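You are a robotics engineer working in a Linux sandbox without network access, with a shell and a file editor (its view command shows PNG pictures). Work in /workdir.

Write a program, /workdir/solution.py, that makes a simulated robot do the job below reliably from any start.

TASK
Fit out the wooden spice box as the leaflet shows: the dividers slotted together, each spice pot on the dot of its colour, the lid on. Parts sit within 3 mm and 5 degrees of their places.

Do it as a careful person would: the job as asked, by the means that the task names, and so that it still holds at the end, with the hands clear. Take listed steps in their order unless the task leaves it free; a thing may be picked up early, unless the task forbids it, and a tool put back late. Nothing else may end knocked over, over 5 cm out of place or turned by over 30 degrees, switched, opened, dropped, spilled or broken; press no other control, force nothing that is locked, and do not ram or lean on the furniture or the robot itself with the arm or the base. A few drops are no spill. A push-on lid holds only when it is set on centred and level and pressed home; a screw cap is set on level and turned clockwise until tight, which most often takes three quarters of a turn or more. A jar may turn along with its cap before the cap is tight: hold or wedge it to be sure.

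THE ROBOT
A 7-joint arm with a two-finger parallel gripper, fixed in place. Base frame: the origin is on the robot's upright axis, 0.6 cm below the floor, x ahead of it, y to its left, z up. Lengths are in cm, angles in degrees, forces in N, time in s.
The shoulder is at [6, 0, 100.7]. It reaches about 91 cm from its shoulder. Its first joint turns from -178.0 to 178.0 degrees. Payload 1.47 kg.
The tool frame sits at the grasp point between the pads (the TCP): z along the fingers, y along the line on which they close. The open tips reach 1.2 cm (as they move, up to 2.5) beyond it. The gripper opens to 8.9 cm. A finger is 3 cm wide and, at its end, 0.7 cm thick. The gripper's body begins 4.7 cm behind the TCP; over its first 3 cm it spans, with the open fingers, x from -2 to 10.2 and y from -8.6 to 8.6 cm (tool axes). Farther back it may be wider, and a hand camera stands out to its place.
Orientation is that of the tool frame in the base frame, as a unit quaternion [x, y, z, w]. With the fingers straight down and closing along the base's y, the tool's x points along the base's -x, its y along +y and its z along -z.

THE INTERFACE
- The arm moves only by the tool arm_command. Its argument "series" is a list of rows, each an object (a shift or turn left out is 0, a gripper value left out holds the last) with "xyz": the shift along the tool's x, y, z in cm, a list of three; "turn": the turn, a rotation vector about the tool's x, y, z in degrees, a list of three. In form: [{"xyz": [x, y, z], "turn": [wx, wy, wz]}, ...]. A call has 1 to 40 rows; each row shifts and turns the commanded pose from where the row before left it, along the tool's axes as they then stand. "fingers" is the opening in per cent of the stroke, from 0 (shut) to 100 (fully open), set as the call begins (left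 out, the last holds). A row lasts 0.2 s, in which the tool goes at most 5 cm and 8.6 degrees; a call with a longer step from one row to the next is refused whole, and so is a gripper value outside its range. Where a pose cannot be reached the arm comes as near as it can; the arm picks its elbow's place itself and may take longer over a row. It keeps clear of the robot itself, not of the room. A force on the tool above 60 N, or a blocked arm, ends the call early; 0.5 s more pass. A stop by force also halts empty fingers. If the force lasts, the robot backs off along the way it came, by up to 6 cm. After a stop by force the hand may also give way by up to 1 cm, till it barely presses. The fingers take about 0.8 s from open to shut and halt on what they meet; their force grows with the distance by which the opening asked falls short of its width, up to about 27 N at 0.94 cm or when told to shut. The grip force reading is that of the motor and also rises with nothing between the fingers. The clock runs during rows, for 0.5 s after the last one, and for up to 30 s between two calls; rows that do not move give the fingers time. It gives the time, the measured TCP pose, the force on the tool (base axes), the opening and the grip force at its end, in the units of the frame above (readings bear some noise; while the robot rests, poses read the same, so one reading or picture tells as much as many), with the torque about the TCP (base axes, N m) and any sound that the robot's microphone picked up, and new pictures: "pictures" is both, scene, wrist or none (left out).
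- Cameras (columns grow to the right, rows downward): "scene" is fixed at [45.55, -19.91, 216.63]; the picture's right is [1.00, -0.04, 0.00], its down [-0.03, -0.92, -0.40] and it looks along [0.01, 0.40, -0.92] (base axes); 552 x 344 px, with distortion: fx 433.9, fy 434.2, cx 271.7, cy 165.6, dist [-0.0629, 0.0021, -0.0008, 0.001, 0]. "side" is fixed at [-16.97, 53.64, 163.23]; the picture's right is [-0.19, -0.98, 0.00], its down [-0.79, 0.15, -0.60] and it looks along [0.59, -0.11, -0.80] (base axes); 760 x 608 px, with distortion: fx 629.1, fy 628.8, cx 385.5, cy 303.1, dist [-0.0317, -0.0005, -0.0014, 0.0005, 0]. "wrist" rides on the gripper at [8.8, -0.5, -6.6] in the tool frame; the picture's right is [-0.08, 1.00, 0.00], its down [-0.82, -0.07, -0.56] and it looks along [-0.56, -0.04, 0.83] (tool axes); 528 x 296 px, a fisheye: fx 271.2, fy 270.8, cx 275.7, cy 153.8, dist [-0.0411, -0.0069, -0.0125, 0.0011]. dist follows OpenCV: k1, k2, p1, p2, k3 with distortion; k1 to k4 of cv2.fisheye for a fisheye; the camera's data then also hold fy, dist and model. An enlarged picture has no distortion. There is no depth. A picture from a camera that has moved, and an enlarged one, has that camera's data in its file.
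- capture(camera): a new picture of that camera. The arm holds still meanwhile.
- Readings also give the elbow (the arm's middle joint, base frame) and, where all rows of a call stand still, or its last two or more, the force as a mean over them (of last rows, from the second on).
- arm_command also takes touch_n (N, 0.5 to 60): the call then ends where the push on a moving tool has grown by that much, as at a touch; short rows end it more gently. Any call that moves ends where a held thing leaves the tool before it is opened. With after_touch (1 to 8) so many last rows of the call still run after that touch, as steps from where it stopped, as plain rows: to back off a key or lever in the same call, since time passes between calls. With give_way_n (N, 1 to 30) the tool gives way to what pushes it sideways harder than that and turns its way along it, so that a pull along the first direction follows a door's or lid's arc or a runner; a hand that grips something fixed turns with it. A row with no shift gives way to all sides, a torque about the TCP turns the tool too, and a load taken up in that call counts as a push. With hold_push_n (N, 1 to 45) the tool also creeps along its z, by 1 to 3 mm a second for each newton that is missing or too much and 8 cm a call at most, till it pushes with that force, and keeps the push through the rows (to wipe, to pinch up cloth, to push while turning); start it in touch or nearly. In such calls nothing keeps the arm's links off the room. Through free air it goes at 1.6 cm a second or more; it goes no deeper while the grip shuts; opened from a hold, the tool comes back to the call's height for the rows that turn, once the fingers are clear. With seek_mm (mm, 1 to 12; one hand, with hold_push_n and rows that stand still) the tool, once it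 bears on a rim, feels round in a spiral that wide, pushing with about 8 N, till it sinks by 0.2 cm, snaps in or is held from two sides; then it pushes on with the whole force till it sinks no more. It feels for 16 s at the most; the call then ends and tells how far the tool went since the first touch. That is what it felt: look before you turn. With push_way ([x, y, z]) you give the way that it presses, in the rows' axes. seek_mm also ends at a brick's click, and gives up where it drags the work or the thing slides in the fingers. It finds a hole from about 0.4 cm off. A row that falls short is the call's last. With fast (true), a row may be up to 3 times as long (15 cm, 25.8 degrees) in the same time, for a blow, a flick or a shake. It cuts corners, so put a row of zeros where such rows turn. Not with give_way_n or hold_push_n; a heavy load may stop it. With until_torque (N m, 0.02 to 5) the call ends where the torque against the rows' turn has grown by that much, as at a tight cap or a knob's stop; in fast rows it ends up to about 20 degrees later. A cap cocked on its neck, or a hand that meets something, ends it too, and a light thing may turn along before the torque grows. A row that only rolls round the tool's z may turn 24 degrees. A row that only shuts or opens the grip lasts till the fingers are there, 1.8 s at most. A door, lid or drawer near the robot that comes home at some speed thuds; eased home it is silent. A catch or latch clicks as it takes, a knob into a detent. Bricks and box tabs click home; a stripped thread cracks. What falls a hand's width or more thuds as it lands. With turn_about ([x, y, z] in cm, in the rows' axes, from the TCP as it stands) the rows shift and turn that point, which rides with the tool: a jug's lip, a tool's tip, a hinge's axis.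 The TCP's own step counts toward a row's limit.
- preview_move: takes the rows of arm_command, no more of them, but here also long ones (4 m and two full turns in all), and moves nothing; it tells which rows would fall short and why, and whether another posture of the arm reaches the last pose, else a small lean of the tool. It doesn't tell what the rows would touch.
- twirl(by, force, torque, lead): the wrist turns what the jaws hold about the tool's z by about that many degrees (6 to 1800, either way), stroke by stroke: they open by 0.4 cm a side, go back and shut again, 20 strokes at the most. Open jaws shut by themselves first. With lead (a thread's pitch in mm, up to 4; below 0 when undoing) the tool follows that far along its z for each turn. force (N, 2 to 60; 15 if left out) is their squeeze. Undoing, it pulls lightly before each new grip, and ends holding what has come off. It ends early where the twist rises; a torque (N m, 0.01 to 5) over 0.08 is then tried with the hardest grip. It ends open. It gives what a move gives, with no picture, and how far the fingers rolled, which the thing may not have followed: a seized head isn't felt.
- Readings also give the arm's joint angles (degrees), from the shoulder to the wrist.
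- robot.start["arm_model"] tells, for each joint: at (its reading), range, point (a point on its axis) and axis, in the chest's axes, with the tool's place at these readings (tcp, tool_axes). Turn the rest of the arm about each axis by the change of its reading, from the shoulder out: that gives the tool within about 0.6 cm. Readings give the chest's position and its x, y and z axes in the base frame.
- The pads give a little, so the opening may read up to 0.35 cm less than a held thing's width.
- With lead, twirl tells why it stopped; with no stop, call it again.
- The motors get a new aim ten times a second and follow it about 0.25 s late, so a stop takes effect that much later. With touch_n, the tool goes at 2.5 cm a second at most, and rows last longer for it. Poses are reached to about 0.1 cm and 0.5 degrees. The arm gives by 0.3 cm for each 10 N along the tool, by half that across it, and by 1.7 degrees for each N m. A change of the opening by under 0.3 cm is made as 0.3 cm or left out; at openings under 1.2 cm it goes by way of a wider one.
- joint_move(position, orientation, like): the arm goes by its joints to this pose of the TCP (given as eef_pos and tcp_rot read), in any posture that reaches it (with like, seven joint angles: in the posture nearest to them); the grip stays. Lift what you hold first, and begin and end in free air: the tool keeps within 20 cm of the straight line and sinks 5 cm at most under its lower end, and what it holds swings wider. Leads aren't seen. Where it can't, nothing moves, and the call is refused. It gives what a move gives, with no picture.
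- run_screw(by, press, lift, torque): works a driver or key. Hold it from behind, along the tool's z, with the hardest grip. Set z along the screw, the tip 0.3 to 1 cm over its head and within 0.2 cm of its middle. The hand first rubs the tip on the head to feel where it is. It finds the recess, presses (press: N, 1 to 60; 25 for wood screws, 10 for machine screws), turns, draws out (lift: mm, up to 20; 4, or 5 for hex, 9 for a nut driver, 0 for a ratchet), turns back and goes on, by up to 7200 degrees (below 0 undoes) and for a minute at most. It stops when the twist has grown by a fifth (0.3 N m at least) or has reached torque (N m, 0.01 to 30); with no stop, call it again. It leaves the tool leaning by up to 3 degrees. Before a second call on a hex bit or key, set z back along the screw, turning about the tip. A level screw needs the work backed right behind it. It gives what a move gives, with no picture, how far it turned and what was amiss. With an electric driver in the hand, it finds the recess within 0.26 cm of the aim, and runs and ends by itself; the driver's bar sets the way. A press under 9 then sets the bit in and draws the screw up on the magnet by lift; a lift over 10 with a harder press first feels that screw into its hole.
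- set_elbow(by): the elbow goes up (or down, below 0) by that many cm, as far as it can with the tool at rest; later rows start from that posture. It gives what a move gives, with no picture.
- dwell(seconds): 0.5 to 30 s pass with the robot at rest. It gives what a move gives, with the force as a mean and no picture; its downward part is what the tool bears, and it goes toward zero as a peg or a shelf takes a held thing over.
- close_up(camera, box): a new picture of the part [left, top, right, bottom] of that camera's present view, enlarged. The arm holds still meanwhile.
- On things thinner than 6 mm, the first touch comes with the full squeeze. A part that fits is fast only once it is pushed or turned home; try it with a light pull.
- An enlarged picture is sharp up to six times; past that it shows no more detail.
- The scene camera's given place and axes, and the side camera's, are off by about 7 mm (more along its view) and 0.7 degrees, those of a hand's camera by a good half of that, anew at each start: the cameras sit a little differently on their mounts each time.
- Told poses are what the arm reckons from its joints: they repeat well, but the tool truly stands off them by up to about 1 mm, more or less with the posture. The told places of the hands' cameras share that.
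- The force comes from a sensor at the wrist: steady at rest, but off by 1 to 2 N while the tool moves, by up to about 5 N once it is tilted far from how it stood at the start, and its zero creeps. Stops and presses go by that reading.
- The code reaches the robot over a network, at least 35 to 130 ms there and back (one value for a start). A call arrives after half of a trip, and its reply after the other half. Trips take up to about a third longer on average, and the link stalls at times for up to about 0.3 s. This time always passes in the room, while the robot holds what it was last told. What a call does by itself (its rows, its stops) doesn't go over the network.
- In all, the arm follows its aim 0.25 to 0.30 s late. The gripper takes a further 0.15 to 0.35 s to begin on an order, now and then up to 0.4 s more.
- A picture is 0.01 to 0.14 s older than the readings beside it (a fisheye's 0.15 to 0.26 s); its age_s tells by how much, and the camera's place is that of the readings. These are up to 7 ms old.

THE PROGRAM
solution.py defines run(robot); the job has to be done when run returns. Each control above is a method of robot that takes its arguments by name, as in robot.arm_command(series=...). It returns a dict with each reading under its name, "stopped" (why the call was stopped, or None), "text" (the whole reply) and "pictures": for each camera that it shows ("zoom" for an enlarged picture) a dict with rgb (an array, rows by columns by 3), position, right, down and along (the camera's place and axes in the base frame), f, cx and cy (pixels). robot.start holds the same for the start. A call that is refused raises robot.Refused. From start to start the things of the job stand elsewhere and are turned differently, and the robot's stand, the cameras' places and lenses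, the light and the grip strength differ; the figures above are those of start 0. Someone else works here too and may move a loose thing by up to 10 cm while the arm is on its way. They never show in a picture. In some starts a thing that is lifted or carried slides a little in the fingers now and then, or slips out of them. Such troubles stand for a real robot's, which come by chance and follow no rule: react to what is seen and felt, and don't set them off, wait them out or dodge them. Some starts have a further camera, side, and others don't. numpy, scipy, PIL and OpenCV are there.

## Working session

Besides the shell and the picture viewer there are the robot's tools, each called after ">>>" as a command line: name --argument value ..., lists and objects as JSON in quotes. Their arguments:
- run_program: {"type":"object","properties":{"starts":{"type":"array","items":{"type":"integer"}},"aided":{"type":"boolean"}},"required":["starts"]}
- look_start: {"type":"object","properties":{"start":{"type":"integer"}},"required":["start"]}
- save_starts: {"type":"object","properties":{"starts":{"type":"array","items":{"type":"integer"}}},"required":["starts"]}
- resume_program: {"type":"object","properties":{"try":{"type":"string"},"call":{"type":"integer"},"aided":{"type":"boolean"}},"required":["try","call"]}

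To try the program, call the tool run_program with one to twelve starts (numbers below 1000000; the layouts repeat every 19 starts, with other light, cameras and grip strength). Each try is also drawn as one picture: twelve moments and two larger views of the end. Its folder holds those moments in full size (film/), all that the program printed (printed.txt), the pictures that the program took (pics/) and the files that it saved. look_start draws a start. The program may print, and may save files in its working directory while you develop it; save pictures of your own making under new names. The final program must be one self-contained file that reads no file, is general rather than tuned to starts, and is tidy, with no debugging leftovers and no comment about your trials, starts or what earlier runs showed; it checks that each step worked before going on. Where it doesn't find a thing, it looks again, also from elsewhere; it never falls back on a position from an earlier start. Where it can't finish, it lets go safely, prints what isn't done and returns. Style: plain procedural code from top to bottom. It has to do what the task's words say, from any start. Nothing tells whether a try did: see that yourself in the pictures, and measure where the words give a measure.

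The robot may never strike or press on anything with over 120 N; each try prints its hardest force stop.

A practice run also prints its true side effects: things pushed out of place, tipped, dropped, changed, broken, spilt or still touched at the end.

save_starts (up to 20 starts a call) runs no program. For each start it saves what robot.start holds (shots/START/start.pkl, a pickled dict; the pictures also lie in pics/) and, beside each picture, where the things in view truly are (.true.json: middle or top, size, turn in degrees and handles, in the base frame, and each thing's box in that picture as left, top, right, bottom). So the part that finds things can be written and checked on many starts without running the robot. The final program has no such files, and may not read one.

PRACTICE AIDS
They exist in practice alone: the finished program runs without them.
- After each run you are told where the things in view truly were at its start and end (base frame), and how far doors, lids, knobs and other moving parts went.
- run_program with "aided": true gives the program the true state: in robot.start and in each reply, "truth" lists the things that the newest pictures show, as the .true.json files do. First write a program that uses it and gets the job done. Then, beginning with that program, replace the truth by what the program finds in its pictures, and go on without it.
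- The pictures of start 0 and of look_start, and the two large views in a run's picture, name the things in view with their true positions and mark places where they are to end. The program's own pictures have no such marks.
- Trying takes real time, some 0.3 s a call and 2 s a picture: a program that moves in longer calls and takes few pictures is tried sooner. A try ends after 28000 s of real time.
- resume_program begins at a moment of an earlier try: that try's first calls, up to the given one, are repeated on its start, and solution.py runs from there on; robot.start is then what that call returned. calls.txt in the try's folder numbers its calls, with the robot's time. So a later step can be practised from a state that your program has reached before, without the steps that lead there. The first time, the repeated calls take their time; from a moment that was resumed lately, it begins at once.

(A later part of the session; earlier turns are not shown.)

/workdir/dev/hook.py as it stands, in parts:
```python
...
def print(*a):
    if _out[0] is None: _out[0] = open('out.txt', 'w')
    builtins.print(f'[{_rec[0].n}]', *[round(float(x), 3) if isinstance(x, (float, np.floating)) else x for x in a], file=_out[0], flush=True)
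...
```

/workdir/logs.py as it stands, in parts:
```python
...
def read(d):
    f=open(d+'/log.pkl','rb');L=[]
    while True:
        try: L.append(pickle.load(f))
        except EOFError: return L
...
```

```bash
cd /workdir && cat src/30_box.py src/40_parts.py
```

```text
# ---------------------------------------------------------------- the box

def solids_of(part, frame):
    return [moved(frame, solid) for solid in part.solids]


def dot_edges(view, box, solids=()):
    edges = np.vstack([circle_edge(dot_of(colour), DOT_RADIUS, 32, np.subtract(COLOURS["floor"], rgb))
                       for colour, rgb in SPICES.items()])
    wall = block((WALL_IN - 0.2, WALL_OUT), (-WALL_OUT, WALL_OUT), (0, WALL_TOP))
    walls = [moved(box @ side, wall) for side in four_sides()]
    return edges[in_sight(view, moved(box, edges[:, 0]), [*solids, *walls])]


def wall_edges(view, box, solids):
    """The outline of the wooden walls against the floor and against the surroundings."""
    edges = []
    for side in four_sides():
        eye = moved(inv(box @ side), place(view.camera))
        inner = (WALL_IN, 0 if eye[0] < WALL_IN else WALL_TOP)
        outer = max([(WALL_OUT, WALL_TOP), (BOX_HALF, LEDGE_TOP), (BOX_HALF, -FLOOR)],
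                    key=lambda corner: (corner[0] - eye[0]) / (eye[2] - corner[1]))
        cells = np.add.outer((-PITCH, 0, PITCH), np.linspace(-1.8, 1.8, 5)).ravel()
        for (x, z), ys, sign in ((inner, cells, -1), (outer, np.linspace(-9.5, 9.5, 20), 1)):
            edges.append(edge(moved(side, block([x], ys, [z])), sign * side[:3, 0], 0.3 * side[:3, 1], COOLER))
    edges = np.vstack(edges)
    return edges[in_sight(view, moved(box, edges[:, 0]), solids)]


def spot_empty_box(view):
    """Looks for the nine dots anywhere in a picture, at any height at which a table may be."""
    x, y = grid(WALL_OUT, WALL_OUT, 2)
    pattern = np.where((np.maximum(abs(x), abs(y)) < WALL_IN)[..., None], COLOURS["floor"], COLOURS["wood"])
    for colour, rgb in SPICES.items():
        pattern[np.hypot(x - dot_of(colour)[0], y - dot_of(colour)[1]) < DOT_RADIUS] = rgb
    pattern = tinted(cv2.GaussianBlur(np.float32(pattern), (0, 0), 0.8))
    eye, along = place(view.camera), view.camera[:3, 2]
    matches = []
    for height in (66, 72, 78, 84):
        distance = (eye[2] - height) / max(-along[2], 0.5)
        matches += search(view, np.r_[(eye + along * distance)[:2], height], min(75, 0.6 * distance),
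                          range(0, 360, 10), pattern, 2, tinted, method=cv2.TM_CCOEFF_NORMED)
    score, box = max(matches, key=lambda entry: entry[0])
    box, (share,) = fit([view], box, dot_edges, (9, 9, 15, 0, 0, 15), (1.2, 0.9, 0.6, 0.5))
    return box if score > 0.4 and share > 0.6 else None


def find_box(job):
    """Finds the box with the fixed cameras or the hand's, moving the arm aside in between."""
    start = job.robot.start["pictures"]
    heading = outward(job, place(job.tool))
    high = max(job.tool[2, 3], job.shoulder[2] + 14)
    rise_to(job, high)
    for swing in (0, 45, -45, -90, 90):
        goal = hand(moved(level(job.shoulder, heading + swing), (36, 0, high - job.shoulder[2])), heading + swing, 40)
        try:
            note(job, job.robot.joint_move(position=place(goal).tolist(), like=posture(job, goal).tolist(),
                                           orientation=Rotation.from_matrix(goal[:3, :3]).as_quat().tolist()))
        except job.robot.Refused:
            continue
        set_fingers(job, OPEN)
        for camera in sorted(start):
            height, width = start[camera]["rgb"].shape[:2]
            box = spot_empty_box(look(job, 45) if camera == "wrist" else close_up(job, camera, (0, 0, width, height)))
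            if box is not None:
                job.box, job.table = box, box[2, 3] - FLOOR
                if calibrate(job):
                    return True
                rise_to(job, high)
    return False


def calibrate(job):
    """Works out the box's pose and how the hand camera truly sits, from the dots seen from several sides."""
    sightings = []
    for distance, turn, lean in ((36, 0, 15), (28, -80, 0), (30, -60, 30), (21, 0, 0), (30, 60, 30), (28, 80, 0)):
        view = look_at(job, place(job.box), distance, turn, lean)
        if view is None:
            continue
        box, (share,) = fit([view], job.box, dot_edges, (3, 3, 3, 2, 2, 5), (1.2, 0.6, 0.3, 0.2))
        if share < 0.8:
            box, sightings = spot_empty_box(view), []
            if box is None:
                return False
            box, (share,) = fit([view], box, dot_edges, (3, 3, 3, 2, 2, 5))
        job.box, job.table = level(place(box), yaw_of(box)), box[2, 3] - FLOOR
        sightings.append((view, box))
    if len(sightings) < 4:
        return False
    dots = np.array([dot_of(colour) for colour in SPICES])

    def misses(values):
        error, box = pose(values[:3], values[3:6]), job.box @ level(values[6:9], values[9])
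        return np.concatenate([values[:6] / 2] + [
            (pixels(view, moved(view.camera @ inv(view.camera @ error) @ box, dots))
             - pixels(view, moved(seen, dots))).ravel() for view, seen in sightings])

    result = least_squares(misses, np.zeros(10), loss="soft_l1")
    if result.fun.std() > 1.5:
        return False
    job.camera_error = job.camera_error @ pose(result.x[:3], result.x[3:6])
    job.box = job.box @ level(result.x[6:9], result.x[9])
    job.table = job.box[2, 3] - FLOOR
    learn_colours(job, sightings)
    print("cal", result.x, result.fun.std(), place(job.box), yaw_of(job.box))  # DEV
    return True



def learn_colours(job, sightings):
    """Takes the spices' colours from the dots, and the other colours as this light and camera tint them."""
    seen = {colour: np.median([colours_at(view, moved(box, dot_of(colour) + ring(12))) for view, box in sightings],
                              axis=(0, 1)) for colour in SPICES}
    cast = np.sum(list(seen.values()), axis=0) / np.sum(list(SPICES.values()), axis=0)
    job.colours = {**seen, **{colour: cast * rgb for colour, rgb in COLOURS.items()}}


# ---------------------------------------------------------------- seeing the parts

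def unlike(job, rgb, colour):
    """How far colours in a picture are from a named colour as this camera shows it."""
    return norm(tinted(rgb) - tinted(job.colours[colour]), axis=-1)


def divider_edges(part, eye):
    """The long edges of a divider's top, and the outline of its ends."""
    xs = np.linspace(-9.0, 9.0, 46)
    xs = xs[abs(abs(xs) - PITCH / 2) > 0.7]
    inward = np.negative(COOLER if part.colour == "pale" else (0, 1, 0.5))
    edges = []
    for sign in (-1, 1):
        edges.append(edge(block(xs, [sign * DIVIDER_THICK / 2], [0]), (0, sign, 0), (0.2, 0, 0)))
        x, z = max([(DIVIDER_HALF - 0.4, 0), (DIVIDER_HALF, -0.4), (DIVIDER_HALF, 0.4 - DIVIDER_HIGH)],
                   key=lambda corner: (corner[0] - sign * eye[0]) / (eye[2] - corner[1]))
        edges.append(edge(block([sign * x], np.linspace(-0.18, 0.18, 7), [z]), (-sign, 0, 0), (0, 0.05, 0), inward))
    return edges


def part_edges(view, part, frame, hidden=()):
    """The edges of a part's top that are in sight."""
    if part.kind == "pot":
        edges = [circle_edge((0, 0, 0), POT_MOUTH, 72, (1, 1, 1))]
    elif part.kind == "lid":
        edges = [edge(moved(side, block([x], np.linspace(-8.5, 8.5, 24), [0])), sign * side[:3, 0], 0.35 * side[:3, 1])
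                 for side in four_sides() for x, sign in ((LID_WINDOW, -1), (BOX_HALF, 1))]
        edges.append(circle_edge(UP * (KNOB_HIGH - 0.4), KNOB_RADIUS, 48) * np.c_[[1, -1, 1, 1]])
    else:
        edges = divider_edges(part, moved(inv(frame), place(view.camera)))
    edges = np.vstack(edges)
    return edges[in_sight(view, moved(frame, edges[:, 0]), hidden)]


def track_box(job, view, hidden=()):
    """Brings the box's pose up to date from a picture; False if it is not where it was."""
    def edges(view, box):
        solids = [*hidden, *(solid for part in job.fitted for solid in solids_of(part, box @ part.seat))]
        rims = [part_edges(view, part, box @ part.sits, hidden)[::4] for part in job.fitted if part.kind == "pot"]
        return np.vstack([dot_edges(view, box, solids), wall_edges(view, box, solids), *rims])

    box, (share,) = fit([view], job.box, edges, (0.2, 0.2, 0, 0, 0, 0.5))
    print("  box", share, place(inv(job.box) @ box), wrap(yaw_of(box) - yaw_of(job.box)))  # DEV
    if share > 0.45:
        job.box = box
    return share > 0.45


def has_colour(job, view, part, frame):
    """Whether the top at a pose has the part's colour rather than another's."""
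    if part.kind == "lid":
        return True
    if part.kind == "pot":
        points, others = np.vstack([ring(12) * 0.6, ring(12) * 1.2]) - UP * 0.3, SPICES
    else:
        points, others = block(np.linspace(-9, 9, 30), [0], [0]), ("pale", "dark", "floor", "green")
    points = moved(frame, points)
    points = points[in_sight(view, points)]
    if len(points) < 5:
        return False
    rgb = np.median(colours_at(view, points), axis=0)
    return min(others, key=lambda colour: unlike(job, rgb, colour)) == part.colour


def measure(job, views, part, guess, freedom):
    """The exact pose of a part near a guess, or None if the pictures don't show it there."""
    best, best_share = None, 0.45
    nudges = np.diag(freedom)[np.array(freedom) > (0.2, 0.2, 0.2, 2, 2, 2)]
    for nudge in [np.zeros(6), *nudges, *-nudges, *2 * nudges, *-2 * nudges]:
        frame, shares = fit(views, guess @ pose(nudge[:3], nudge[3:]), lambda view, frame: part_edges(view, part, frame),
                            freedom, (0.35, 0.2, 0.12))
        if shares.min() > best_share:
            best, best_share = frame, shares.min() + 0.03
        if best_share > 0.8:
            break
    print("  see", part.name, best_share - .03, *(() if best is None else (place(inv(guess) @ best), turn_of(inv(guess) @ best))))  # DEV
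    return best


def spot_rings(view, middle, reach, radius):
    """Level rings within reach of a point and as high as it, the clearest first."""
    image, points = plan(view, level(middle), reach + radius + 0.5, 8)
    slopes = np.stack(np.gradient(cv2.GaussianBlur(shade(image), (0, 0), 0.6), axis=(1, 0)), axis=-1)
    votes = 0
    for spoke in ring(32)[:16, :2]:
        across, along = (norm(slopes @ way, axis=-1) for way in (spoke, spoke[::-1] * (1, -1)))
        vote = maximum_filter((across - along) / (across + along + 0.04), 2)
        for sign in (-8, 8):
            votes += np.roll(vote, np.int32(np.round(sign * radius * spoke)), axis=(1, 0)) / 32
    peaks = (votes == maximum_filter(votes, 25)) & (votes > 0.52) & (norm(points - middle, axis=-1) < reach)
    peaks &= in_sight(view, points)
    return [level(point) for point in points[peaks][np.argsort(-votes[peaks])]]


def spot_dividers(job, view, colour, middle, reach):
    """Upright dividers of one colour: narrow stripes of that colour and of the right length."""
    def stripes(rgb):
        shades = shade(rgb)
        contrast = np.min([norm(shades - np.roll(shades, step, axis=0), axis=2) for step in (-3, 3)], axis=0)
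        return contrast / (contrast + 0.1) / (1 + (unlike(job, rgb, colour) / 0.25) ** 4)

    x, _ = grid(DIVIDER_HALF + 3, 0, 5)
    pattern = np.where(abs(x) < DIVIDER_HALF, 1, -1) / np.sum(abs(x) < DIVIDER_HALF)
    matches = search(view, middle, reach, np.arange(0, 180, 1.5), pattern, 5, stripes, 3)
    print("  dividers", [round(float(score), 2) for score, _ in matches])  # DEV
    return [frame for score, frame in matches if score > 0.55]


def spot_lids(view, middle, reach):
    """Rings of the knob's size with a square frame round them."""
    def outlines(rgb):
        sizes = norm(np.gradient(shade(rgb), axis=(1, 0)), axis=-1)
        return np.dstack((sizes - sizes[::-1]) / (sizes.sum(axis=0) + 0.05))

    x, y = grid(BOX_HALF + 1, BOX_HALF + 1, 4)
    sides = sum((abs(abs(x) - half) < 0.25) & (abs(y) < half) for half in (LID_WINDOW, BOX_HALF))
    pattern = np.dstack([sides, sides.T]) / sides.sum() / 2
    matches = [search(view, place(knob) - UP * KNOB_HIGH, 0.5, np.arange(0, 90, 1.5), pattern, 4, outlines)[0]
               for knob in spot_rings(view, middle + UP * KNOB_HIGH, reach, KNOB_RADIUS - 0.07)[:12]]
    return [frame for score, frame in matches if score > 0.25]


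def spot(job, view, part, middle, reach):
    """Where a picture seems to show a part standing within reach of a point."""
    floor = np.r_[middle[:2], job.table]
    if part.kind == "pot":
        frames = job.pots = spot_rings(view, floor + UP * (TRAY_FLOOR + POT_HIGH), reach, POT_MOUTH + 0.03)
    elif part.kind == "lid":
        frames = spot_lids(view, floor + UP * LID_HIGH, reach)
    else:
        frames = spot_dividers(job, view, part.colour, floor + UP * (REST_FLOOR + DIVIDER_HIGH), reach)
    taken = [job.box @ other.seat for other in job.fitted if other.kind == part.kind]
    return [frame for frame in frames
            if has_colour(job, view, part, frame) and all(apart(frame, seat) > 2.5 for seat in taken)]


def sightings(job, part):
    """Looks round the box, first where the last part was, and yields pictures and poses that seem to show a part."""
    for spot_in_box in list(job.lookouts):
        middle = moved(job.box, spot_in_box)
        view = look_at(job, middle, 37)
        for frame in spot(job, view, part, middle, 24) if view else []:
            job.lookouts.sort(key=lambda other: other != spot_in_box)
            yield view, frame
        rise_to(job, job.table + 30)
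```

```bash
cd /workdir && cat src/50_handle.py src/80_begin.py dev/hook.py dev/full.py
```

```text
# ---------------------------------------------------------------- handling the parts

def grip_pose(part, frame, yaw, lean):
    """Where the hand holds a part: the finger tips stay above the dividers and walls of the box."""
    if part.kind == "pot":
        return hand(place(frame) - UP * 1.05, yaw, lean) @ pose((0, 0, -tip_reach(part.width) - 0.02 * lean))
    if part.kind == "lid":
        return hand(moved(frame, UP * (KNOB_HIGH - 0.7)), yaw, lean) @ pose((0, 0, -1.3))
    return hand(moved(level(place(frame), yaw), (1.0, 0, -0.8)), yaw, lean) @ pose((0, 0, -1.4))


def room_for_fingers(job, frame, yaw):
    """The least gap between the open fingers round one pot and the other pots."""
    fingers = moved(level(place(frame), yaw), block(np.linspace(-1.6, 1.6, 5), (-4, -3, 3, 4), [0]))
    return min([1.0] + [norm((fingers - place(pot))[:, :2], axis=1).min() - POT_RADIUS
                        for pot in job.pots if apart(pot, frame) > 4])


def seats_for(job, part, held, spare):
    """The ways round that a held part can be seated within the arm's reach."""
    seats = [part.seat @ level((0, 0, 0), turn) for turn in part.turns]
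    return [seat for seat in seats
            if all(in_reach(job, raised(job.box @ seat @ inv(held), up), spare) for up in (0, CARRY))]


def choose_grip(job, part, frame):
    """The hand's best pose on a part, or None if it is out of reach."""
    heading = outward(job, place(frame))
    if part.kind == "divider":
        yaws = [yaw_of(frame), yaw_of(frame) + 180]
    else:
        yaws = heading + np.arange(-130, 131, 10)
    choices = []
    for yaw, spare in product(yaws, (1.2, 0.4)):
        for lean in range(21 if part.kind == "lid" else 0, 66, 3):
            grip = grip_pose(part, frame, yaw, lean)
            held = inv(grip) @ (level(place(frame), yaw) if part.kind == "pot" else frame)
            if all(in_reach(job, raised(grip, up), spare) for up in (0, CARRY)) and seats_for(job, part, held, spare):
                cost = abs(wrap(yaw - heading)) + 6 * lean - 200 * spare
                if part.kind == "pot":
                    towards_box = abs(wrap(yaw - bearing(place(job.box) - place(frame))))
                    cost += 1.5 * towards_box - 400 * room_for_fingers(job, frame, yaw)
                choices.append((cost, yaw, lean))
                break
    return grip_pose(part, frame, *min(choices)[1:]) if choices else None


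def holds(job, part):
    return abs(job.readings["width"] - part.width) < 0.35


def approach(job, part, view, frame):
    """Brings the open fingers over a part and looks again; gives the part's pose and the grip, or None."""
    turning = 0 if part.kind == "pot" else 2
    frame = measure(job, [view], part, frame, (0.3, 0.3, 0, 0, 0, turning))
    grip = None if frame is None else choose_grip(job, part, frame)
    if grip is None:
        return None
    set_fingers(job, part.opening)
    if not travel(job, raised(grip, 4.5)):
        return None
    seen = measure(job, [view, look(job)], part, frame, (0.2, 0.2, 0.3, 0, 0, turning))
    return None if seen is None else (seen, seen @ inv(frame) @ grip)


def pick_up(job, part, frame, grip):
    """Takes a part from under the open fingers; gives its pose in the hand, or None."""
    if glide(job, raised(grip, 3)) and feel_down(job, grip[2, 3], 4):
        set_fingers(job, SHUT)
        held = inv(job.tool) @ frame
        held[1, 3] = 0
        print("  grip", job.readings["width"], place(held), tilt_of(grip), job.readings["force"])  # DEV
        if holds(job, part):
            shift_by(job, UP * 2, 0.5)
            rise_to(job, job.table + CARRY + grip[2, 3] - np.min(solids_of(part, frame)[0][:, 2]))
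            if holds(job, part):
                return held
    let_go(job, part)
    return None


def let_go(job, part):
    set_fingers(job, max(part.width, job.readings["width"]) + 0.7)
    shift_by(job, UP * 4, 0.8)


def choose_seat(job, part, held):
    """Of the ways round that a part may sit, the one that suits the arm best."""
    def cost(seat):
        goal = job.box @ seat @ inv(held)
        return abs(wrap(yaw_of(goal) - yaw_of(job.tool))) + abs(wrap(yaw_of(goal) - outward(job, place(goal))))

    return min(seats_for(job, part, held, 1.0) or seats_for(job, part, held, 0) or [part.seat], key=cost)


def look_in_hand(job, part, held, freedom):
    """Measures a held part and the box in one picture; gives the part's pose in the hand, or None."""
    view = look(job, 45 if part.kind == "lid" else 32)
    frame = measure(job, [view], part, view.tool @ held, freedom)
    if frame is None or not holds(job, part) or not track_box(job, view, solids_of(part, frame)):
        return None
    return inv(view.tool) @ frame


def line_up(job, part, seat, held):
    """Steers a held part over its seat by eye; gives its pose in the hand, or None if it or the box is gone."""
    freedom = {"divider": (0.5, 0.1, 0.1, 0, 3, 0.5), "pot": (0.5, 0.1, 0.2, 0, 2, 0),
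               "lid": (0.3, 0.3, 0.1, 2, 2, 2)}[part.kind]
    if part.kind == "divider":  # its end shows clearly against the floor, but not against the wall
        glide(job, raised(job.box @ seat, part.entry + 0.5) @ inv(held) @ pose((-4, 0, 0)))
        held, freedom = look_in_hand(job, part, held, freedom), (0, 0.1, 0, 0, 0, 0.5)
    for attempt in range(7):
        if held is None:
            return None
        glide(job, raised(job.box @ seat, part.entry) @ inv(held))
        held = look_in_hand(job, part, held, freedom)
        if held is None:
            return None
        frame = job.tool @ held
        off = np.vstack(solids_of(part, frame)) - np.vstack(solids_of(part, job.box @ seat))
        print("  off", norm(off[:, :2], axis=1).max(), place(inv(job.box @ seat) @ frame), turn_of(inv(job.box @ seat) @ frame))  # DEV
        if norm(off[:, :2], axis=1).max() < part.play * (1 + attempt / 6):
            break
    return held


def put_in(job, part, held):
    """Carries a part to its seat and sets it down there; False if it could not be lined up."""
    seat = choose_seat(job, part, held)
    goal = job.box @ seat @ inv(held)
    glide(job, raised(goal, job.tool[2, 3] - goal[2, 3]), 2.5)
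    for attempt in range(4):
        if not holds(job, part):
            return False
        held = line_up(job, part, seat, held)
        if held is None:
            return False
        home = (job.box @ seat @ inv(held))[2, 3]
        feel_down(job, home - 0.2, part.push)
        print("  down", job.tool[2, 3] - home, job.readings["force"], job.readings["wrist_torque"])  # DEV
        if job.tool[2, 3] < home + 0.35:
            let_go(job, part)
            return True
        rise_to(job, home + part.entry)
    return False


def inspect(job, part):
    """Looks at a part's seat; gives the pose of the part if it is there."""
    view = look_at(job, place(job.box @ part.seat), 22 if part.kind == "pot" else 30, lean=20)
    if view is None or not track_box(job, view, solids_of(part, job.box @ part.seat)):
        return None
    return measure(job, [view], part, job.box @ part.seat, (0.3, 0.3, 0, 0, 0, 0 if part.kind == "pot" else 2))


def fit_part(job, part):
    for attempt in range(3):
        print("PART", part.name, attempt, job.readings["time"])  # DEV
        found = next(filter(None, (approach(job, part, *seen) for seen in sightings(job, part))), None)
        if found is None:
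            return False
        frame, grip = found
        if part.kind == "pot":
            frame = level(place(frame), yaw_of(grip))
        held = pick_up(job, part, frame, grip)
        if held is None or not put_in(job, part, held):
            if holds(job, part):
                return False
            print("DROP", part.name)  # DEV
            where = np.r_[job.tool[:2, 3], job.table + 2]
            set_fingers(job, OPEN)
            for turn, lean in ((0, 20), (0, -15), (-110, -10), (110, -10)):
                look_at(job, where, 30, turn, lean)
            continue
        frame = inspect(job, part)
        part.sits = part.seat if frame is None else inv(job.box) @ frame
        return True
    return False


# ---------------------------------------------------------------- the job

def begin(robot):
    """Everything that the steps share: the arm's state and what is known of the things so far."""
    start = robot.start
    job = SimpleNamespace(robot=robot, model=start["arm_model"], chest=pose(start["chest position"]),
                          camera_error=np.eye(4), box=None, table=None, fitted=[], pots=[])
    note(job, start)
    job.chest[:3, :3] = np.array(start["chest axes"]).T
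    job.shoulder = moved(job.chest, job.model["point"][1])
    job.mount = inv(job.tool) @ told_camera(start["pictures"]["wrist"])
    job.lookouts = [(x, y, 3) for y in (-8, 12) for x in (28, -28, 0)]
    return job


def run(robot):
    job = begin(robot)
    parts = parts_in_order()
    if find_box(job):
        for part in parts:
            if not fit_part(job, part):
                if part.kind == "pot": continue  # DEV
                break
            job.fitted.append(part)
        rise_to(job, job.table + 25)
    missing = [part.name for part in parts[len(job.fitted):]]
    print("Not done: " + ", ".join(missing) if missing else "The spice box is fitted out.")

import pickle, traceback, builtins
np.set_printoptions(precision=2, suppress=True, linewidth=200)
class Rec:
    def __init__(s, r):
        s.r = r; s.start = r.start; s.Refused = r.Refused; s.n = 0
        s.f = open('log.pkl', 'wb'); s.put('start', {}, r.start)
    def put(s, name, k, r):
        d = dict(r); d['pictures'] = {c: {a: b for a, b in p.items() if a != 'rgb'} for c, p in r.get('pictures', {}).items()}
        pickle.dump((name, k, d), s.f); s.f.flush()
    def __getattr__(s, name):
        def call(**k):
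            s.n += 1
            try: r = getattr(s.r, name)(**k)
            except s.Refused as e:
                s.put(name, k, {'refused': str(e)}); print('REFUSED', name, e); raise
            s.put(name, k, r)
            odd = [l for l in r['text'].split('\n') if name != 'close_up' and not l.startswith(('mean force', 'time', 'eef', 'tcp', 'force', 'wrist_t', 'width', 'grip_f', 'joint', 'elbow', 'chest')) and 'as much as was asked' not in l]
            if odd: print('  !!', odd)
            return r
        return call
_rec = [None]; _out = [None]
def print(*a):
    if _out[0] is None: _out[0] = open('out.txt', 'w')
    builtins.print(f'[{_rec[0].n}]', *[round(float(x), 3) if isinstance(x, (float, np.floating)) else x for x in a], file=_out[0], flush=True)
def _wrap(fn):
    def go(robot):
        _rec[0] = Rec(robot)
        try: fn(_rec[0])
        except Exception:
            print(traceback.format_exc()); builtins.print('CRASH')
    return go
_fit = fit; _ff = [None]; _views = {}
def fit(views, guess, model, freedom, reaches=(0.6, 0.3, 0.15)):
    r = _fit(views, guess, model, freedom, reaches)
    if _ff[0] is None: _ff[0] = open('fits.pkl', 'wb')
    import sys
    L = sys._getframe(1).f_locals
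    for view, share in zip(views, r[1]):
        pickle.dump(dict(n=view.n, ns=[v.n for v in views], who=sys._getframe(1).f_code.co_name, by=sys._getframe(2).f_code.co_name, view={k: v for k, v in vars(view).items() if k != 'rgb'}, guess=guess, freedom=freedom, pose=r[0], share=share, edges=np.float32(model(view, r[0])),
                     part=L.get('part'), job={k: v for k, v in vars(L['job']).items() if k in ('box', 'table', 'colours')} if 'job' in L else None), _ff[0]); _ff[0].flush()
    return r
_close_up = close_up
def close_up(*a):
    v = _close_up(*a); v.n = _rec[0].n
    return v
_look = look
def look(job, *a):
    v = _look(job, *a)
    with open('views.pkl', 'ab') as f: pickle.dump(({k: x for k, x in vars(v).items() if k != 'rgb'}, {k: x for k, x in vars(job).items() if k not in ('robot', 'readings')}), f)
    return v
run = _wrap(run)
```

```bash
cd /workdir && ls runs | tail -30 && cat score.py o.sh logs.py lint.py && ls runs/011_start0 && ls runs/011_start0/film
```

```text
002_start0
004_start0
005_start0
006_start10
006_start12
006_start14
006_start2
006_start4
006_start5
006_start7
006_start9
007_start2
007_start4
007_start7
008_start2
009_start2
010_start2
010_start7
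011_start0
011_start1
011_start3
011_start4
011_start5
011_start6
import sys,glob,re,numpy as np,logs
from lib import *
for d in sorted(sum([glob.glob(f'runs/{a}_*') for a in sys.argv[1:]],[]),key=lambda d:(d[:8],int(d.split('start')[1]))):
    L=logs.read(d);T=[r['truth'] for _,_,r in L if r.get('truth') and any('wooden' in t['name'] for t in r['truth'])]
    o=open(d+'/out.txt').read();w={}
    if T:
        T=T[-1];b=[t for t in T if 'wooden' in t['name']][0];B=level(np.subtract(b['centre'],(0,0,1.2)),yaw_of(logs.views(d)[max(logs.views(d))][1]['box']))
        for p in parts_in_order():
            c=moved(B@p.seat,(0,0,{'pot':-2.2,'divider':-1.5,'lid':-.35}[p.kind]))
            e=min([norm(c-t['centre']) for t in T if p.kind in t['name'] and (p.colour in t['name'] or p.kind=='lid')]+[99]);w[p.kind]=round(float(max(w.get(p.kind,0),e)),2)
    ev=[];part=''
    for l in o.split('\n'):
        n=l[1:l.find(']')]
        if 'PART' in l: part=' '.join(l.split()[2:-2])
        if 'left the tool' in l or 'DROP' in l and not any(part+'@' in e and 'drop' in e for e in ev): ev.append(f'drop {part}@{n}')
        if ' down ' in l and float(l.split()[2])>.35: ev.append(f'block {part}@{n}:{l.split()[2]}')
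        if 'REFUSED' in l: ev.append('refused@'+n)
        if 'EVENT' in l: ev.append(l.split('EVENT')[1].strip()+'@'+n)
    print(d[5:],w,'reach',o.count('out of reach'),ev,o.strip().split('\n')[-1][:50])
#!/bin/bash
sed 's/  */ /g; s/\[ /[/g' runs/$1/out.txt | awk -F'[][]' -v a=$2 -v b=$3 '$2>=a && $2<=b' | grep -v -e "${4:-xxxx}" | cut -c1-110
import pickle
def read(d):
    f=open(d+'/log.pkl','rb');L=[]
    while True:
        try: L.append(pickle.load(f))
        except EOFError: return L
import cv2, numpy as np
from types import SimpleNamespace as NS
def fits(d):
    f=open(d+'/fits.pkl','rb');L=[]
    while True:
        try: x=pickle.load(f)
        except EOFError: return L
        x=NS(**x);x.d=d;x.job=NS(**x.job) if x.job else None;L.append(x)
import functools,glob
@functools.lru_cache(None)
def pics(d):
    ns=[i for i,l in enumerate(read(d)) if l[0]=='close_up']
    return dict(zip(ns[::-1],sorted(glob.glob(d+'/pics/*zoom.png'),key=lambda f:-int(f.split('/')[-1].split('_')[0]))))
def view(x):
    v=NS(**x.view);v.rgb=np.float32(cv2.imread(pics(x.d)[x.n])[...,::-1]);return v
@functools.lru_cache(None)
def views(d):
    f=open(d+'/views.pkl','rb');V={}
    while True:
        try: v,j=pickle.load(f);V[v['n']]=(v,j)
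        except EOFError: return V
def at(d,n):
    v,j=views(d)[n];return view(NS(view=v,d=d,n=n)),NS(**j)
def draw(v,items,g=.7):
    from lib import pixels,moved
    im=np.uint8(255*(v.rgb[...,::-1]/255)**g).copy()
    for (P,E),c in zip(items,[(0,0,255),(0,255,0),(255,0,255),(255,255,0)]*5):
        for p in pixels(v,moved(P,E[:,0])): cv2.circle(im,tuple(np.int32(p*16)),10,c,-1,cv2.LINE_AA,4)
    return im
def sheet(ims,cols=4,out='pics/m.png'):
    h=max(i.shape[0] for i in ims);w=max(i.shape[1] for i in ims);cols=min(cols,len(ims))
    M=np.zeros((-(-len(ims)//cols)*h,cols*w,3),np.uint8)
    for k,i in enumerate(ims): M[k//cols*h:k//cols*h+i.shape[0],k%cols*w:k%cols*w+i.shape[1]]=i
    cv2.imwrite(out,M)
if __name__=='__main__':
    import sys,glob
    ims=[]
    for a in sys.argv[1:]:
        if not a.isdigit(): d='runs/'+a;F=fits(d);continue
        X=[x for x in F if x.n==int(a)]
        X=list({(x.who,x.part and x.part.name):x for x in sorted(X,key=lambda x:x.share)}.values())
        im=draw(view(X[0]),[(x.pose,x.edges) for x in X]) if X else np.uint8(255*(cv2.imread(pics(d)[int(a)])/255)**.7)
        cv2.putText(im,d[5:]+' '+a,(3,12),0,.45,(0,255,255),1);ims.append(im)
    sheet(ims,4 if len(ims)!=6 else 3)
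import symtable,builtins,sys,re
src=open('solution.py').read();top=symtable.symtable(src,'s','exec')
defs={s.get_name() for s in top.get_symbols() if s.is_assigned() or s.is_imported() or s.is_namespace()}
def walk(t):
    for s in t.get_symbols():
        if s.is_global() and s.is_referenced() and s.get_name() not in defs and not hasattr(builtins,s.get_name()): print('UNDEFINED',s.get_name(),t.get_name())
    for c in t.get_children(): walk(c)
walk(top)
print('unused',[d for d in defs if len(re.findall(r'\b'+d+r'\b',src))<2],'lines',src.count('\n'))
calls.txt
film
film.png
fits.pkl
log.pkl
out.txt
pics
printed.txt
solution.py
views.pkl
00_0s.png
01_6s.png
02_21s.png
03_27s.png
04_32s.png
05_41s.png
06_54s.png
07_63s.png
08_69s.png
09_77s.png
10_88s.png
11_91s.png
```

View /workdir/start0/pics/000_side.png

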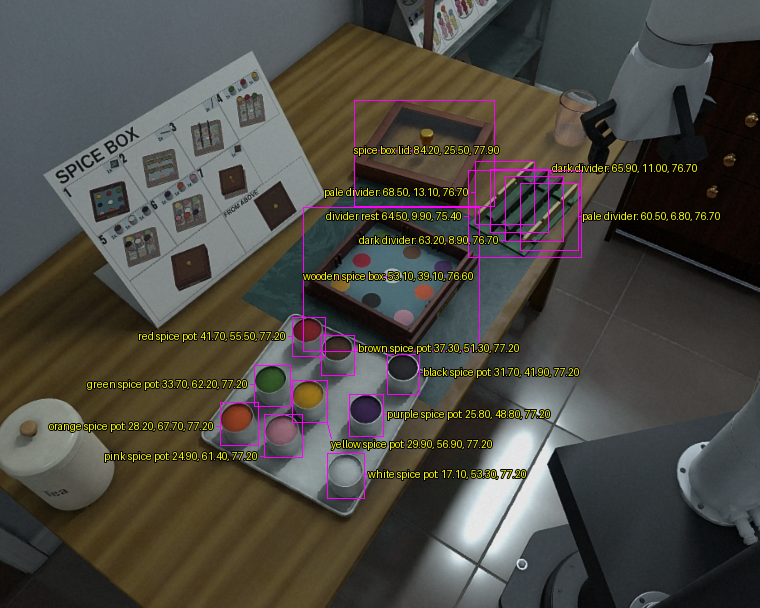

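```bash
cd /workdir && python3 score.py 011 010; ./o.sh 011_start0 0 120 'xxxx' | head -90
```

```text
[18] cal [0.09 -0.22 -0.09 0.06 -0.61 0.04 -0.3 -0.09 -0.06 -0.35] 0.178 [53. 39.21 75.45] -45.037
[18] PART back pale divider 0 35.4
[20] dividers [0.83, 0.81, 0.43]
[20] see back pale divider 1.0 [0.14 0.04 0. ] [0. 0. 0.67]
[24] see back pale divider 0.926 [-0.18 0.03 -0.06] [0. 0. -0.09]
[27] grip 0.59 [-1. 0. 0.63] 180.0 [0.1, 0.3, 0.3]
[32] see back pale divider 0.973 [-0.01 0.03 -0.05] [-0. -0.58 -0.28]
[32] box 1.0 [-0.03 -0.03 0. ] -0.031
[34] see back pale divider 1.0 [0. -0.04 0. ] [0. 0. -0.24]
[34] box 0.985 [0.02 0.02 0. ] -0.028
[34] off 0.101 [-0.01 -0.07 3.73] [0.12 0. -0.16]
[36] see back pale divider 0.95 [0. -0. 0.] [-0. -0. -0.02]
[36] box 0.985 [-0.02 0.02 0. ] 0.004
[36] off 0.079 [-0.07 0.01 3.81] [0.12 0.02 0.04]
[38] see back pale divider 1.0 [0. 0. 0.] [0. -0. 0.02]
[38] box 0.974 [0.02 -0.01 0. ] -0.001
[38] off 0.124 [-0.01 -0.11 3.81] [0.04 0.05 -0.08]
[40] see back pale divider 1.0 [-0. -0. 0.] [0. 0. -0.]
[40] box 0.985 [-0. -0.01 0. ] -0.004
[40] off 0.047 [-0.03 0.01 3.81] [0. 0.08 0.13]
[41] down 0.589 [-0.1, 0.5, 0.6] [0.0, 0.02, 0.01]
[44] see back pale divider 0.975 [-0.09 0.01 -0.06] [0. -0.96 -0.01]
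[44] box 1.0 [-0.01 0.01 0. ] 0.214
[46] see back pale divider 0.829 [0. -0.03 0. ] [-0. 0. -0.15]
[46] box 0.952 [0.02 0.02 0. ] -0.019
[46] off 0.059 [0.05 -0.01 3.76] [0.1 0.02 -0.12]
[47] down 1.082 [0.0, 0.1, 1.8] [0.08, 0.12, 0.03]
[50] see back pale divider 0.95 [-0.02 0.01 -0.06] [-0. -0.98 0. ]
[50] box 0.155 [0.84 0.12 0. ] 2.385
[51] Not done: back pale divider, front pale divider, left dark divider, right dark divider, yellow pot, red pTraceback (most recent call last):
  File "/workdir/score.py", line 7, in <module>
    T=T[-1];b=[t for t in T if 'wooden' in t['name']][0];B=level(np.subtract(b['centre'],(0,0,1.2)),yaw_of(logs.views(d)[max(logs.views(d))][1]['box']))
                                                                                                           ~~~~~~~~~~^^^
  File "/workdir/logs.py", line 24, in views
    f=open(d+'/views.pkl','rb');V={}
FileNotFoundError: [Errno 2] No such file or directory: 'runs/010_start2/views.pkl'
```

```bash
cd /workdir && python3 score.py 011; for s in 1 3 4 5 6; do echo == $s; ./o.sh 011_start$s 0 135 | grep -E 'PART|grip|down' | cut -c1-80 | head -16; done
```

```text
011_start0 {'divider': 36.41, 'pot': 36.56, 'lid': 36.3} reach 0 ['block back pale divider@41:0.589', 'block back pale divider@47:1.082'] [51] Not done: back pale divider, front pale divid
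011_start1 {'divider': 6.71, 'pot': 48.34, 'lid': 30.57} reach 0 ['block right dark divider@107:3.418', 'block right dark divider@115:1.706'] [119] Not done: right dark divider, yellow pot, re
011_start3 {'divider': 0.06, 'pot': 32.56, 'lid': 15.65} reach 2 ['block back pale divider@39:0.445', 'drop brown pot@228', 'drop lid@340'] [369] Not done: purple pot, lid
011_start4 {'divider': 0.08, 'pot': 30.59, 'lid': 15.55} reach 0 ['drop white pot@220', 'drop purple pot@325'] [378] Not done: purple pot, lid
011_start5 {'divider': 0.02, 'pot': 25.47, 'lid': 15.95} reach 0 ['drop lid@319'] [339] Not done: purple pot, lid
011_start6 {'divider': 35.72, 'pot': 44.13, 'lid': 33.87} reach 0 ['block back pale divider@43:0.575', 'block back pale divider@49:0.962', 'block back pale divider@59:0.866', 'block back pale divider@73:0.73'] [75] Not done: back pale divider, front pale divid
== 1
[18] PART back pale divider 0 34.5
[27] grip 0.61 [-0.94 0. 0.6 ] 180.0 [0.1, -0.1, 0.4]
[35] down 0.268 [0.2, -0.3, 0.7] [0.02, -0.05, 0.03]
[40] PART front pale divider 0 76.1
[49] grip 0.61 [-1.08 0. 0.59] 180.0 [0.2, -0.7, 0.2]
[57] down 0.191 [-0.3, -1.0, 5.2] [0.3, 0.4, 0.08]
[62] PART left dark divider 0 114.9
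[71] grip 0.61 [-0.9 0. 0.55] 177.0 [0.1, -0.1, 0.5]
[79] down 0.275 [0.1, -0.3, 1.1] [0.05, -0.02, 0.01]
[84] PART right dark divider 0 154.0
[93] grip 0.61 [-0.99 0. 0.59] 180.0 [0.2, 0.1, 0.5]
[107] down 3.418 [0.3, 0.0, 0.8] [0.03, 0.03, 0.01]
[115] down 1.706 [2.3, 1.2, -1.8] [0.12, -0.15, -0.07]
== 3
[20] PART back pale divider 0 35.0
[29] grip 0.61 [-1.09 0. 0.62] 180.0 [-0.1, 0.2, 0.1]
[39] down 0.445 [0.0, 0.2, 0.6] [-0.03, -0.07, 0.03]
[45] down 0.273 [-0.4, 0.0, 0.4] [-0.04, -0.05, -0.01]
[50] PART front pale divider 0 87.9
[59] grip 0.61 [-0.98 0. 0.58] 180.0 [0.0, -0.1, -0.1]
[69] down 0.18 [0.0, -0.5, 1.5] [0.11, 0.04, 0.0]
[74] PART left dark divider 0 129.0
[83] grip 0.61 [-0.96 0. 0.6 ] 180.0 [-0.1, -0.2, 0.3]
[91] down 0.261 [-1.0, -0.6, 1.1] [0.09, -0.16, 0.0]
[96] PART right dark divider 0 167.0
[105] grip 0.61 [-1.05 0. 0.65] 180.0 [-0.2, 0.0, 0.1]
[117] down 0.079 [-0.3, -0.2, 0.9] [0.04, -0.05, 0.0]
[122] PART yellow pot 0 208.9
[135] PART red pot 0 232.7
== 4
[18] PART back pale divider 0 33.6
[27] grip 0.6 [-1.05 0. 0.6 ] 180.0 [0.6, -0.1, 0.4]
[35] down 0.123 [-0.1, 0.2, 1.3] [0.07, 0.14, 0.0]
[40] PART front pale divider 0 74.8
[49] grip 0.6 [-0.99 0. 0.6 ] 180.0 [0.8, 0.3, 0.7]
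[65] down 0.058 [0.5, 0.0, 0.4] [0.02, 0.13, 0.02]
[70] PART left dark divider 0 120.8
[79] grip 0.6 [-1.04 0. 0.64] 180.0 [0.7, -0.2, 0.4]
[87] down 0.024 [-0.4, 0.3, 4.7] [-0.35, 0.38, -0.04]
[92] PART right dark divider 0 159.2
[101] grip 0.6 [-1.05 0. 0.62] 180.0 [0.9, 0.4, 0.1]
[115] down 0.036 [0.4, 0.8, 4.5] [-0.34, 0.43, -0.05]
[120] PART yellow pot 0 202.4
[131] grip 4.88 [-0.04 0. 1.25] 180.0 [0.4, 0.2, 0.1]
== 5
[18] PART back pale divider 0 34.2
[27] grip 0.61 [-1.02 0. 0.63] 180.0 [-0.7, -0.1, 0.4]
[37] down -0.184 [-0.8, -0.1, 0.7] [-0.04, -0.13, -0.01]
[42] PART front pale divider 0 79.1
[51] grip 0.61 [-0.96 0. 0.6 ] 180.0 [-0.5, -0.3, 0.1]
[61] down -0.091 [-1.0, -0.1, 0.7] [-0.03, -0.13, -0.03]
[66] PART left dark divider 0 120.4
[75] grip 0.61 [-1.04 0. 0.64] 180.0 [-0.3, -0.1, -0.2]
[89] down -0.079 [-0.4, -0.5, 0.9] [0.06, -0.11, -0.02]
[94] PART right dark divider 0 164.7
[103] grip 0.61 [-1.03 0. 0.62] 180.0 [-0.3, -0.4, 0.4]
[113] down -0.089 [-0.6, 0.1, 1.7] [0.15, -0.19, 0.03]
[118] PART yellow pot 0 205.4
[129] grip 4.86 [0. 0. 1.32] 180.0 [-0.1, -0.1, 2.7]
== 6
[18] PART back pale divider 0 33.8
[27] grip 0.6 [-1.01 0. 0.66] 180.0 [-0.2, 0.1, 0.4]
[43] down 0.575 [-0.7, -0.3, -0.3] [0.01, 0.02, 0.08]
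[49] down 0.962 [0.2, 0.0, -0.2] [0.02, 0.05, 0.0]
[59] down 0.866 [0.3, -0.4, 0.2] [-0.03, 0.05, 0.02]
[73] down 0.73 [0.0, 0.0, -0.2] [0.01, 0.0, 0.0]
```

```bash
cd /workdir && cat > t6.py <<'E'
import logs,sys,numpy as np
np.set_printoptions(precision=2,suppress=True,linewidth=200)
for d,ns in (('011_start0',[41,47]),('011_start6',[43,49]),('011_start3',[39,45]),('011_start5',[37])):
    L=logs.read('runs/'+d)
    for n in ns:
        name,k,r=L[n];prev=[x for x in L[:n] if 'eef_pos' in x[2]][-1][2]
        print(d,n,len(k['series']),sum(s['xyz'][2] for s in k['series']),prev['eef_pos'][2],r['eef_pos'][2],round(r['time']-prev['time'],2),r['stopped'])
        T=[t for t in r.get('truth',[]) if 'divider' in t['name'] or 'wooden' in t['name']]
    print(r['text'][:400])
print(T)
E
python3 t6.py
```

```text
011_start0 41 13 4.015267983242936 82.93 79.73 3.6 stopped in row 13: the force on the tool changed by as much as was asked; the commanded pose now lies on the row's line, as far along as the tool got
011_start0 47 13 3.962761476326321 82.99 80.3 3.3 stopped in row 12: the force on the tool changed by as much as was asked; the commanded pose now lies on the row's line, as far along as the tool got
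time: 85.2
eef_pos: [56.03, 41.06, 80.3]
tcp_rot: [0.926, -0.376, 0.008, 0.003]
force: [0.0, 0.1, 1.8]
wrist_torque: [0.08, 0.12, 0.03]
width: 0.59
grip_force: 26.5
joint angles: [37.8, 44.8, 2.5, 79.5, -3.3, 55.6, 85.7]
elbow: [25.09, 15.1, 117.8]
joints allow a turn about the tool's z of: [110.0, -280.0]
chest position: [0.01, -0.0, 100.7]
chest axes: [[1.0, 0.0, 0.0], [0.0, 1.0, 0.0], [0.0, 0.0
011_start6 43 13 4.016226378559651 83.36 80.14 3.3 stopped in row 13: the force on the tool changed by as much as was asked; the commanded pose now lies on the row's line, as far along as the tool got
011_start6 49 13 4.004450864565825 83.42 80.59 3.1 stopped in row 12: the force on the tool changed by as much as was asked; the commanded pose now lies on the row's line, as far along as the tool got
time: 81.9
eef_pos: [58.34, 23.43, 80.59]
tcp_rot: [0.907, -0.42, 0.031, 0.012]
force: [0.2, 0.0, -0.2]
wrist_torque: [0.02, 0.05, 0.0]
width: 0.6
grip_force: 27.0
joint angles: [42.8, 31.8, -19.9, 103.8, 9.5, 45.2, 68.9]
elbow: [21.6, 11.98, 123.0]
joints allow a turn about the tool's z of: [130.0, -280.0]
chest position: [-0.01, -0.01, 100.7]
chest axes: [[1.0, 0.0, 0.0], [0.0, 1.0, 0.0], [0.0, 
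011_start3 39 13 4.00646032132731 83.16 79.8 3.4 stopped in row 13: the force on the tool changed by as much as was asked; the commanded pose now lies on the row's line, as far along as the tool got
011_start3 45 13 4.075557370157384 83.36 79.75 3.5 stopped in row 13: the force on the tool changed by as much as was asked; the commanded pose now lies on the row's line, as far along as the tool got
time: 79.0
eef_pos: [50.47, 28.03, 79.75]
tcp_rot: [0.918, -0.394, 0.048, 0.021]
force: [-0.4, 0.0, 0.4]
wrist_torque: [-0.04, -0.05, -0.01]
width: 0.61
grip_force: 27.7
joint angles: [44.7, 24.1, -11.2, 116.2, -2.2, 39.3, 82.7]
elbow: [18.59, 10.99, 125.3]
joints allow a turn about the tool's z of: [130.0, -290.0]
chest position: [0.0, -0.01, 100.7]
chest axes: [[1.0, 0.0, 0.0], [0.0, 1.0, 0.0], 
011_start5 37 13 4.016511129680666 82.48 78.47 3.5 None
time: 69.9
eef_pos: [57.75, 27.58, 78.47]
tcp_rot: [0.91, -0.414, -0.002, -0.002]
force: [-0.8, -0.1, 0.7]
wrist_torque: [-0.04, -0.13, -0.01]
width: 0.61
grip_force: 20.2
joint angles: [49.4, 38.3, -25.2, 98.6, 21.3, 47.9, 63.4]
elbow: [21.91, 15.2, 120.78]
joints allow a turn about the tool's z of: [130.0, -280.0]
chest position: [0.01, 0.0, 100.7]
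chest axes: [[1.0, 0.0, 0.0], [0.0, 1.0, 0.0], 
[{'name': 'wooden spice box', 'centre': [54.5, 26.2, 76.2], 'size': [22.7, 22.7, 4.0], 'yaw': -49.0, 'tilt': 0, 'foot_top_z': [74.2, 78.2]}, {'name': 'pale divider', 'centre': [57.1, 28.3, 76.6], 'size': [19.3, 0.6, 3.0], 'yaw': 131.0, 'tilt': 0, 'foot_top_z': [75.0, 78.1]}, {'name': 'dark divider', 'centre': [60.0, -2.7, 76.3], 'size': [19.3, 0.6, 3.0], 'yaw': 129.0, 'tilt': 0, 'foot_top_z': [74.8, 77.8]}, {'name': 'pale divider', 'centre': [65.3, 1.6, 76.3], 'size': [19.3, 0.6, 3.0], 'yaw': -51.0, 'tilt': 0, 'foot_top_z': [74.8, 77.8]}, {'name': 'dark divider', 'centre': [62.7, -0.5, 76.3], 'size': [19.3, 0.6, 3.0], 'yaw': -51.0, 'tilt': 0, 'foot_top_z': [74.8, 77.8]}, {'name': 'divider rest', 'centre': [61.4, -1.6, 75.0], 'size': [21.0, 12.8, 1.6], 'yaw': -51.0, 'tilt': 0, 'foot_top_z': [74.2, 75.8]}]
```

```bash
cd /workdir && cat > t6.py <<'E'
import logs,sys,numpy as np
np.set_printoptions(precision=2,suppress=True,linewidth=200)
for d,ns in (('011_start0',[25,26,27,28,29,31,39,41,42,47]),('011_start6',[25,26,27,28,29,41,43,44,49]),('011_start3',[27,28,29,30,37,39,45])):
    L=logs.read('runs/'+d)
    for n in ns:
        name,k,r=L[n]
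        if 'eef_pos' not in r: continue
        T=[t for t in r.get('truth',[]) if 'pale divider' in t['name']];B=[t for t in r.get('truth',[]) if 'wooden' in t['name']]
        t=min(T,key=lambda t:np.linalg.norm(np.subtract(t['centre'],r['eef_pos']))) if T else None
        print(d,n,r['eef_pos'],t and (t['centre'],t['yaw'],t['tilt'],t['foot_top_z']),B and (B[0]['centre'],B[0]['yaw'],B[0]['foot_top_z']))
E
python3 t6.py
```

```text
011_start0 25 [61.05, 6.04, 81.78] ([60.5, 6.8, 76.7], 128.0, 0, [75.2, 78.2]) ([53.1, 39.1, 76.6], -45.0, [74.6, 78.6])
011_start0 26 [61.11, 6.06, 78.79] ([60.5, 6.8, 76.7], 128.0, 0, [75.2, 78.2]) ([53.1, 39.1, 76.6], -45.0, [74.6, 78.6])
011_start0 27 [61.11, 6.06, 78.82] ([60.5, 6.8, 76.7], 128.0, 0, [75.2, 78.2]) ([53.1, 39.1, 76.6], -45.0, [74.6, 78.6])
011_start0 28 [61.07, 6.06, 80.86] ([60.5, 6.8, 78.8], 128.0, 0, [77.3, 80.3]) ([53.1, 39.1, 76.6], -45.0, [74.6, 78.6])
011_start0 29 [61.06, 6.03, 85.8] ([60.4, 6.7, 83.7], 128.0, 0, [82.2, 85.2]) ([53.1, 39.1, 76.6], -45.0, [74.6, 78.6])
011_start0 31 [53.28, 43.7, 83.27] ([52.6, 44.3, 81.2], 135.0, 0, [79.7, 82.7]) ([53.1, 39.1, 76.6], -45.0, [74.6, 78.6])
011_start0 39 [56.07, 40.86, 82.93] ([55.4, 41.5, 80.4], 136.0, 3, [78.5, 82.4]) ([53.1, 39.1, 76.6], -45.0, [74.6, 78.6])
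011_start0 41 [56.11, 40.87, 79.73] ([55.5, 41.5, 77.3], 135.0, 2, [75.4, 79.1]) ([53.1, 39.2, 76.6], -45.0, [74.6, 78.6])
011_start0 42 [56.13, 40.9, 82.95] ([55.5, 41.5, 80.5], 135.0, 2, [78.6, 82.4]) ([53.1, 39.1, 76.6], -45.0, [74.6, 78.6])
011_start0 47 [56.03, 41.06, 80.3] ([55.4, 41.6, 77.5], 136.0, 4, [75.4, 79.7]) ([53.1, 39.2, 76.6], -44.0, [74.6, 78.6])
011_start6 25 [69.03, -6.81, 82.57] ([68.4, -6.0, 77.0], 129.0, 0, [75.5, 78.5]) ([55.3, 21.9, 76.9], -49.0, [74.9, 78.9])
011_start6 26 [68.96, -6.84, 79.5] ([68.4, -6.0, 77.0], 129.0, 0, [75.5, 78.5]) ([55.3, 21.9, 76.9], -49.0, [74.9, 78.9])
011_start6 27 [69.07, -6.84, 79.64] ([68.4, -5.9, 77.0], 129.0, 1, [75.5, 78.5]) ([55.3, 21.9, 76.9], -49.0, [74.9, 78.9])
011_start6 28 [69.06, -6.8, 81.61] ([68.4, -5.9, 78.9], 129.0, 0, [77.4, 80.4]) ([55.3, 21.9, 76.9], -49.0, [74.9, 78.9])
011_start6 29 [69.0, -6.81, 86.01] ([68.3, -5.9, 83.4], 129.0, 0, [81.8, 84.9]) ([55.3, 21.9, 76.9], -49.0, [74.9, 78.9])
011_start6 41 [58.43, 23.35, 83.36] ([57.8, 24.1, 80.7], 130.0, 3, [78.7, 82.6]) ([55.3, 21.9, 76.9], -49.0, [74.9, 78.9])
011_start6 43 [58.4, 23.39, 80.14] ([57.8, 24.2, 77.5], 130.0, 1, [75.8, 79.2]) ([55.2, 22.0, 76.9], -49.0, [74.9, 78.9])
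011_start6 44 [58.41, 23.39, 83.36] ([57.8, 24.2, 80.7], 130.0, 1, [79.0, 82.4]) ([55.2, 22.0, 76.9], -49.0, [74.9, 78.9])
011_start6 49 [58.34, 23.43, 80.59] ([57.7, 24.2, 77.5], 130.0, 2, [75.7, 79.4]) ([55.2, 22.0, 76.9], -49.0, [74.9, 78.9])
011_start3 27 [65.22, -1.39, 82.26] ([64.5, -0.6, 76.9], 135.0, 0, [75.4, 78.4]) ([47.5, 26.4, 76.8], -47.0, [74.8, 78.8])
011_start3 28 [65.23, -1.42, 79.24] ([64.5, -0.6, 76.9], 135.0, 0, [75.4, 78.4]) ([47.5, 26.4, 76.8], -47.0, [74.8, 78.8])
011_start3 29 [65.23, -1.42, 79.24] ([64.4, -0.7, 76.9], 135.0, 0, [75.4, 78.4]) ([47.5, 26.4, 76.8], -47.0, [74.8, 78.8])
011_start3 30 [65.18, -1.33, 81.23] ([64.4, -0.6, 78.4], 135.0, 2, [76.6, 80.2]) ([47.5, 26.4, 76.8], -47.0, [74.8, 78.8])
011_start3 37 [50.44, 27.98, 83.16] ([49.8, 28.7, 80.3], 133.0, 4, [78.2, 82.4]) ([47.5, 26.4, 76.8], -47.0, [74.8, 78.8])
011_start3 39 [50.47, 28.02, 79.8] ([49.8, 28.8, 77.1], 133.0, 0, [75.6, 78.6]) ([47.4, 26.5, 76.8], -47.0, [74.8, 78.8])
011_start3 45 [50.47, 28.03, 79.75] ([49.9, 28.7, 77.1], 133.0, 0, [75.6, 78.6]) ([47.4, 26.4, 76.8], -47.0, [74.8, 78.8])
```

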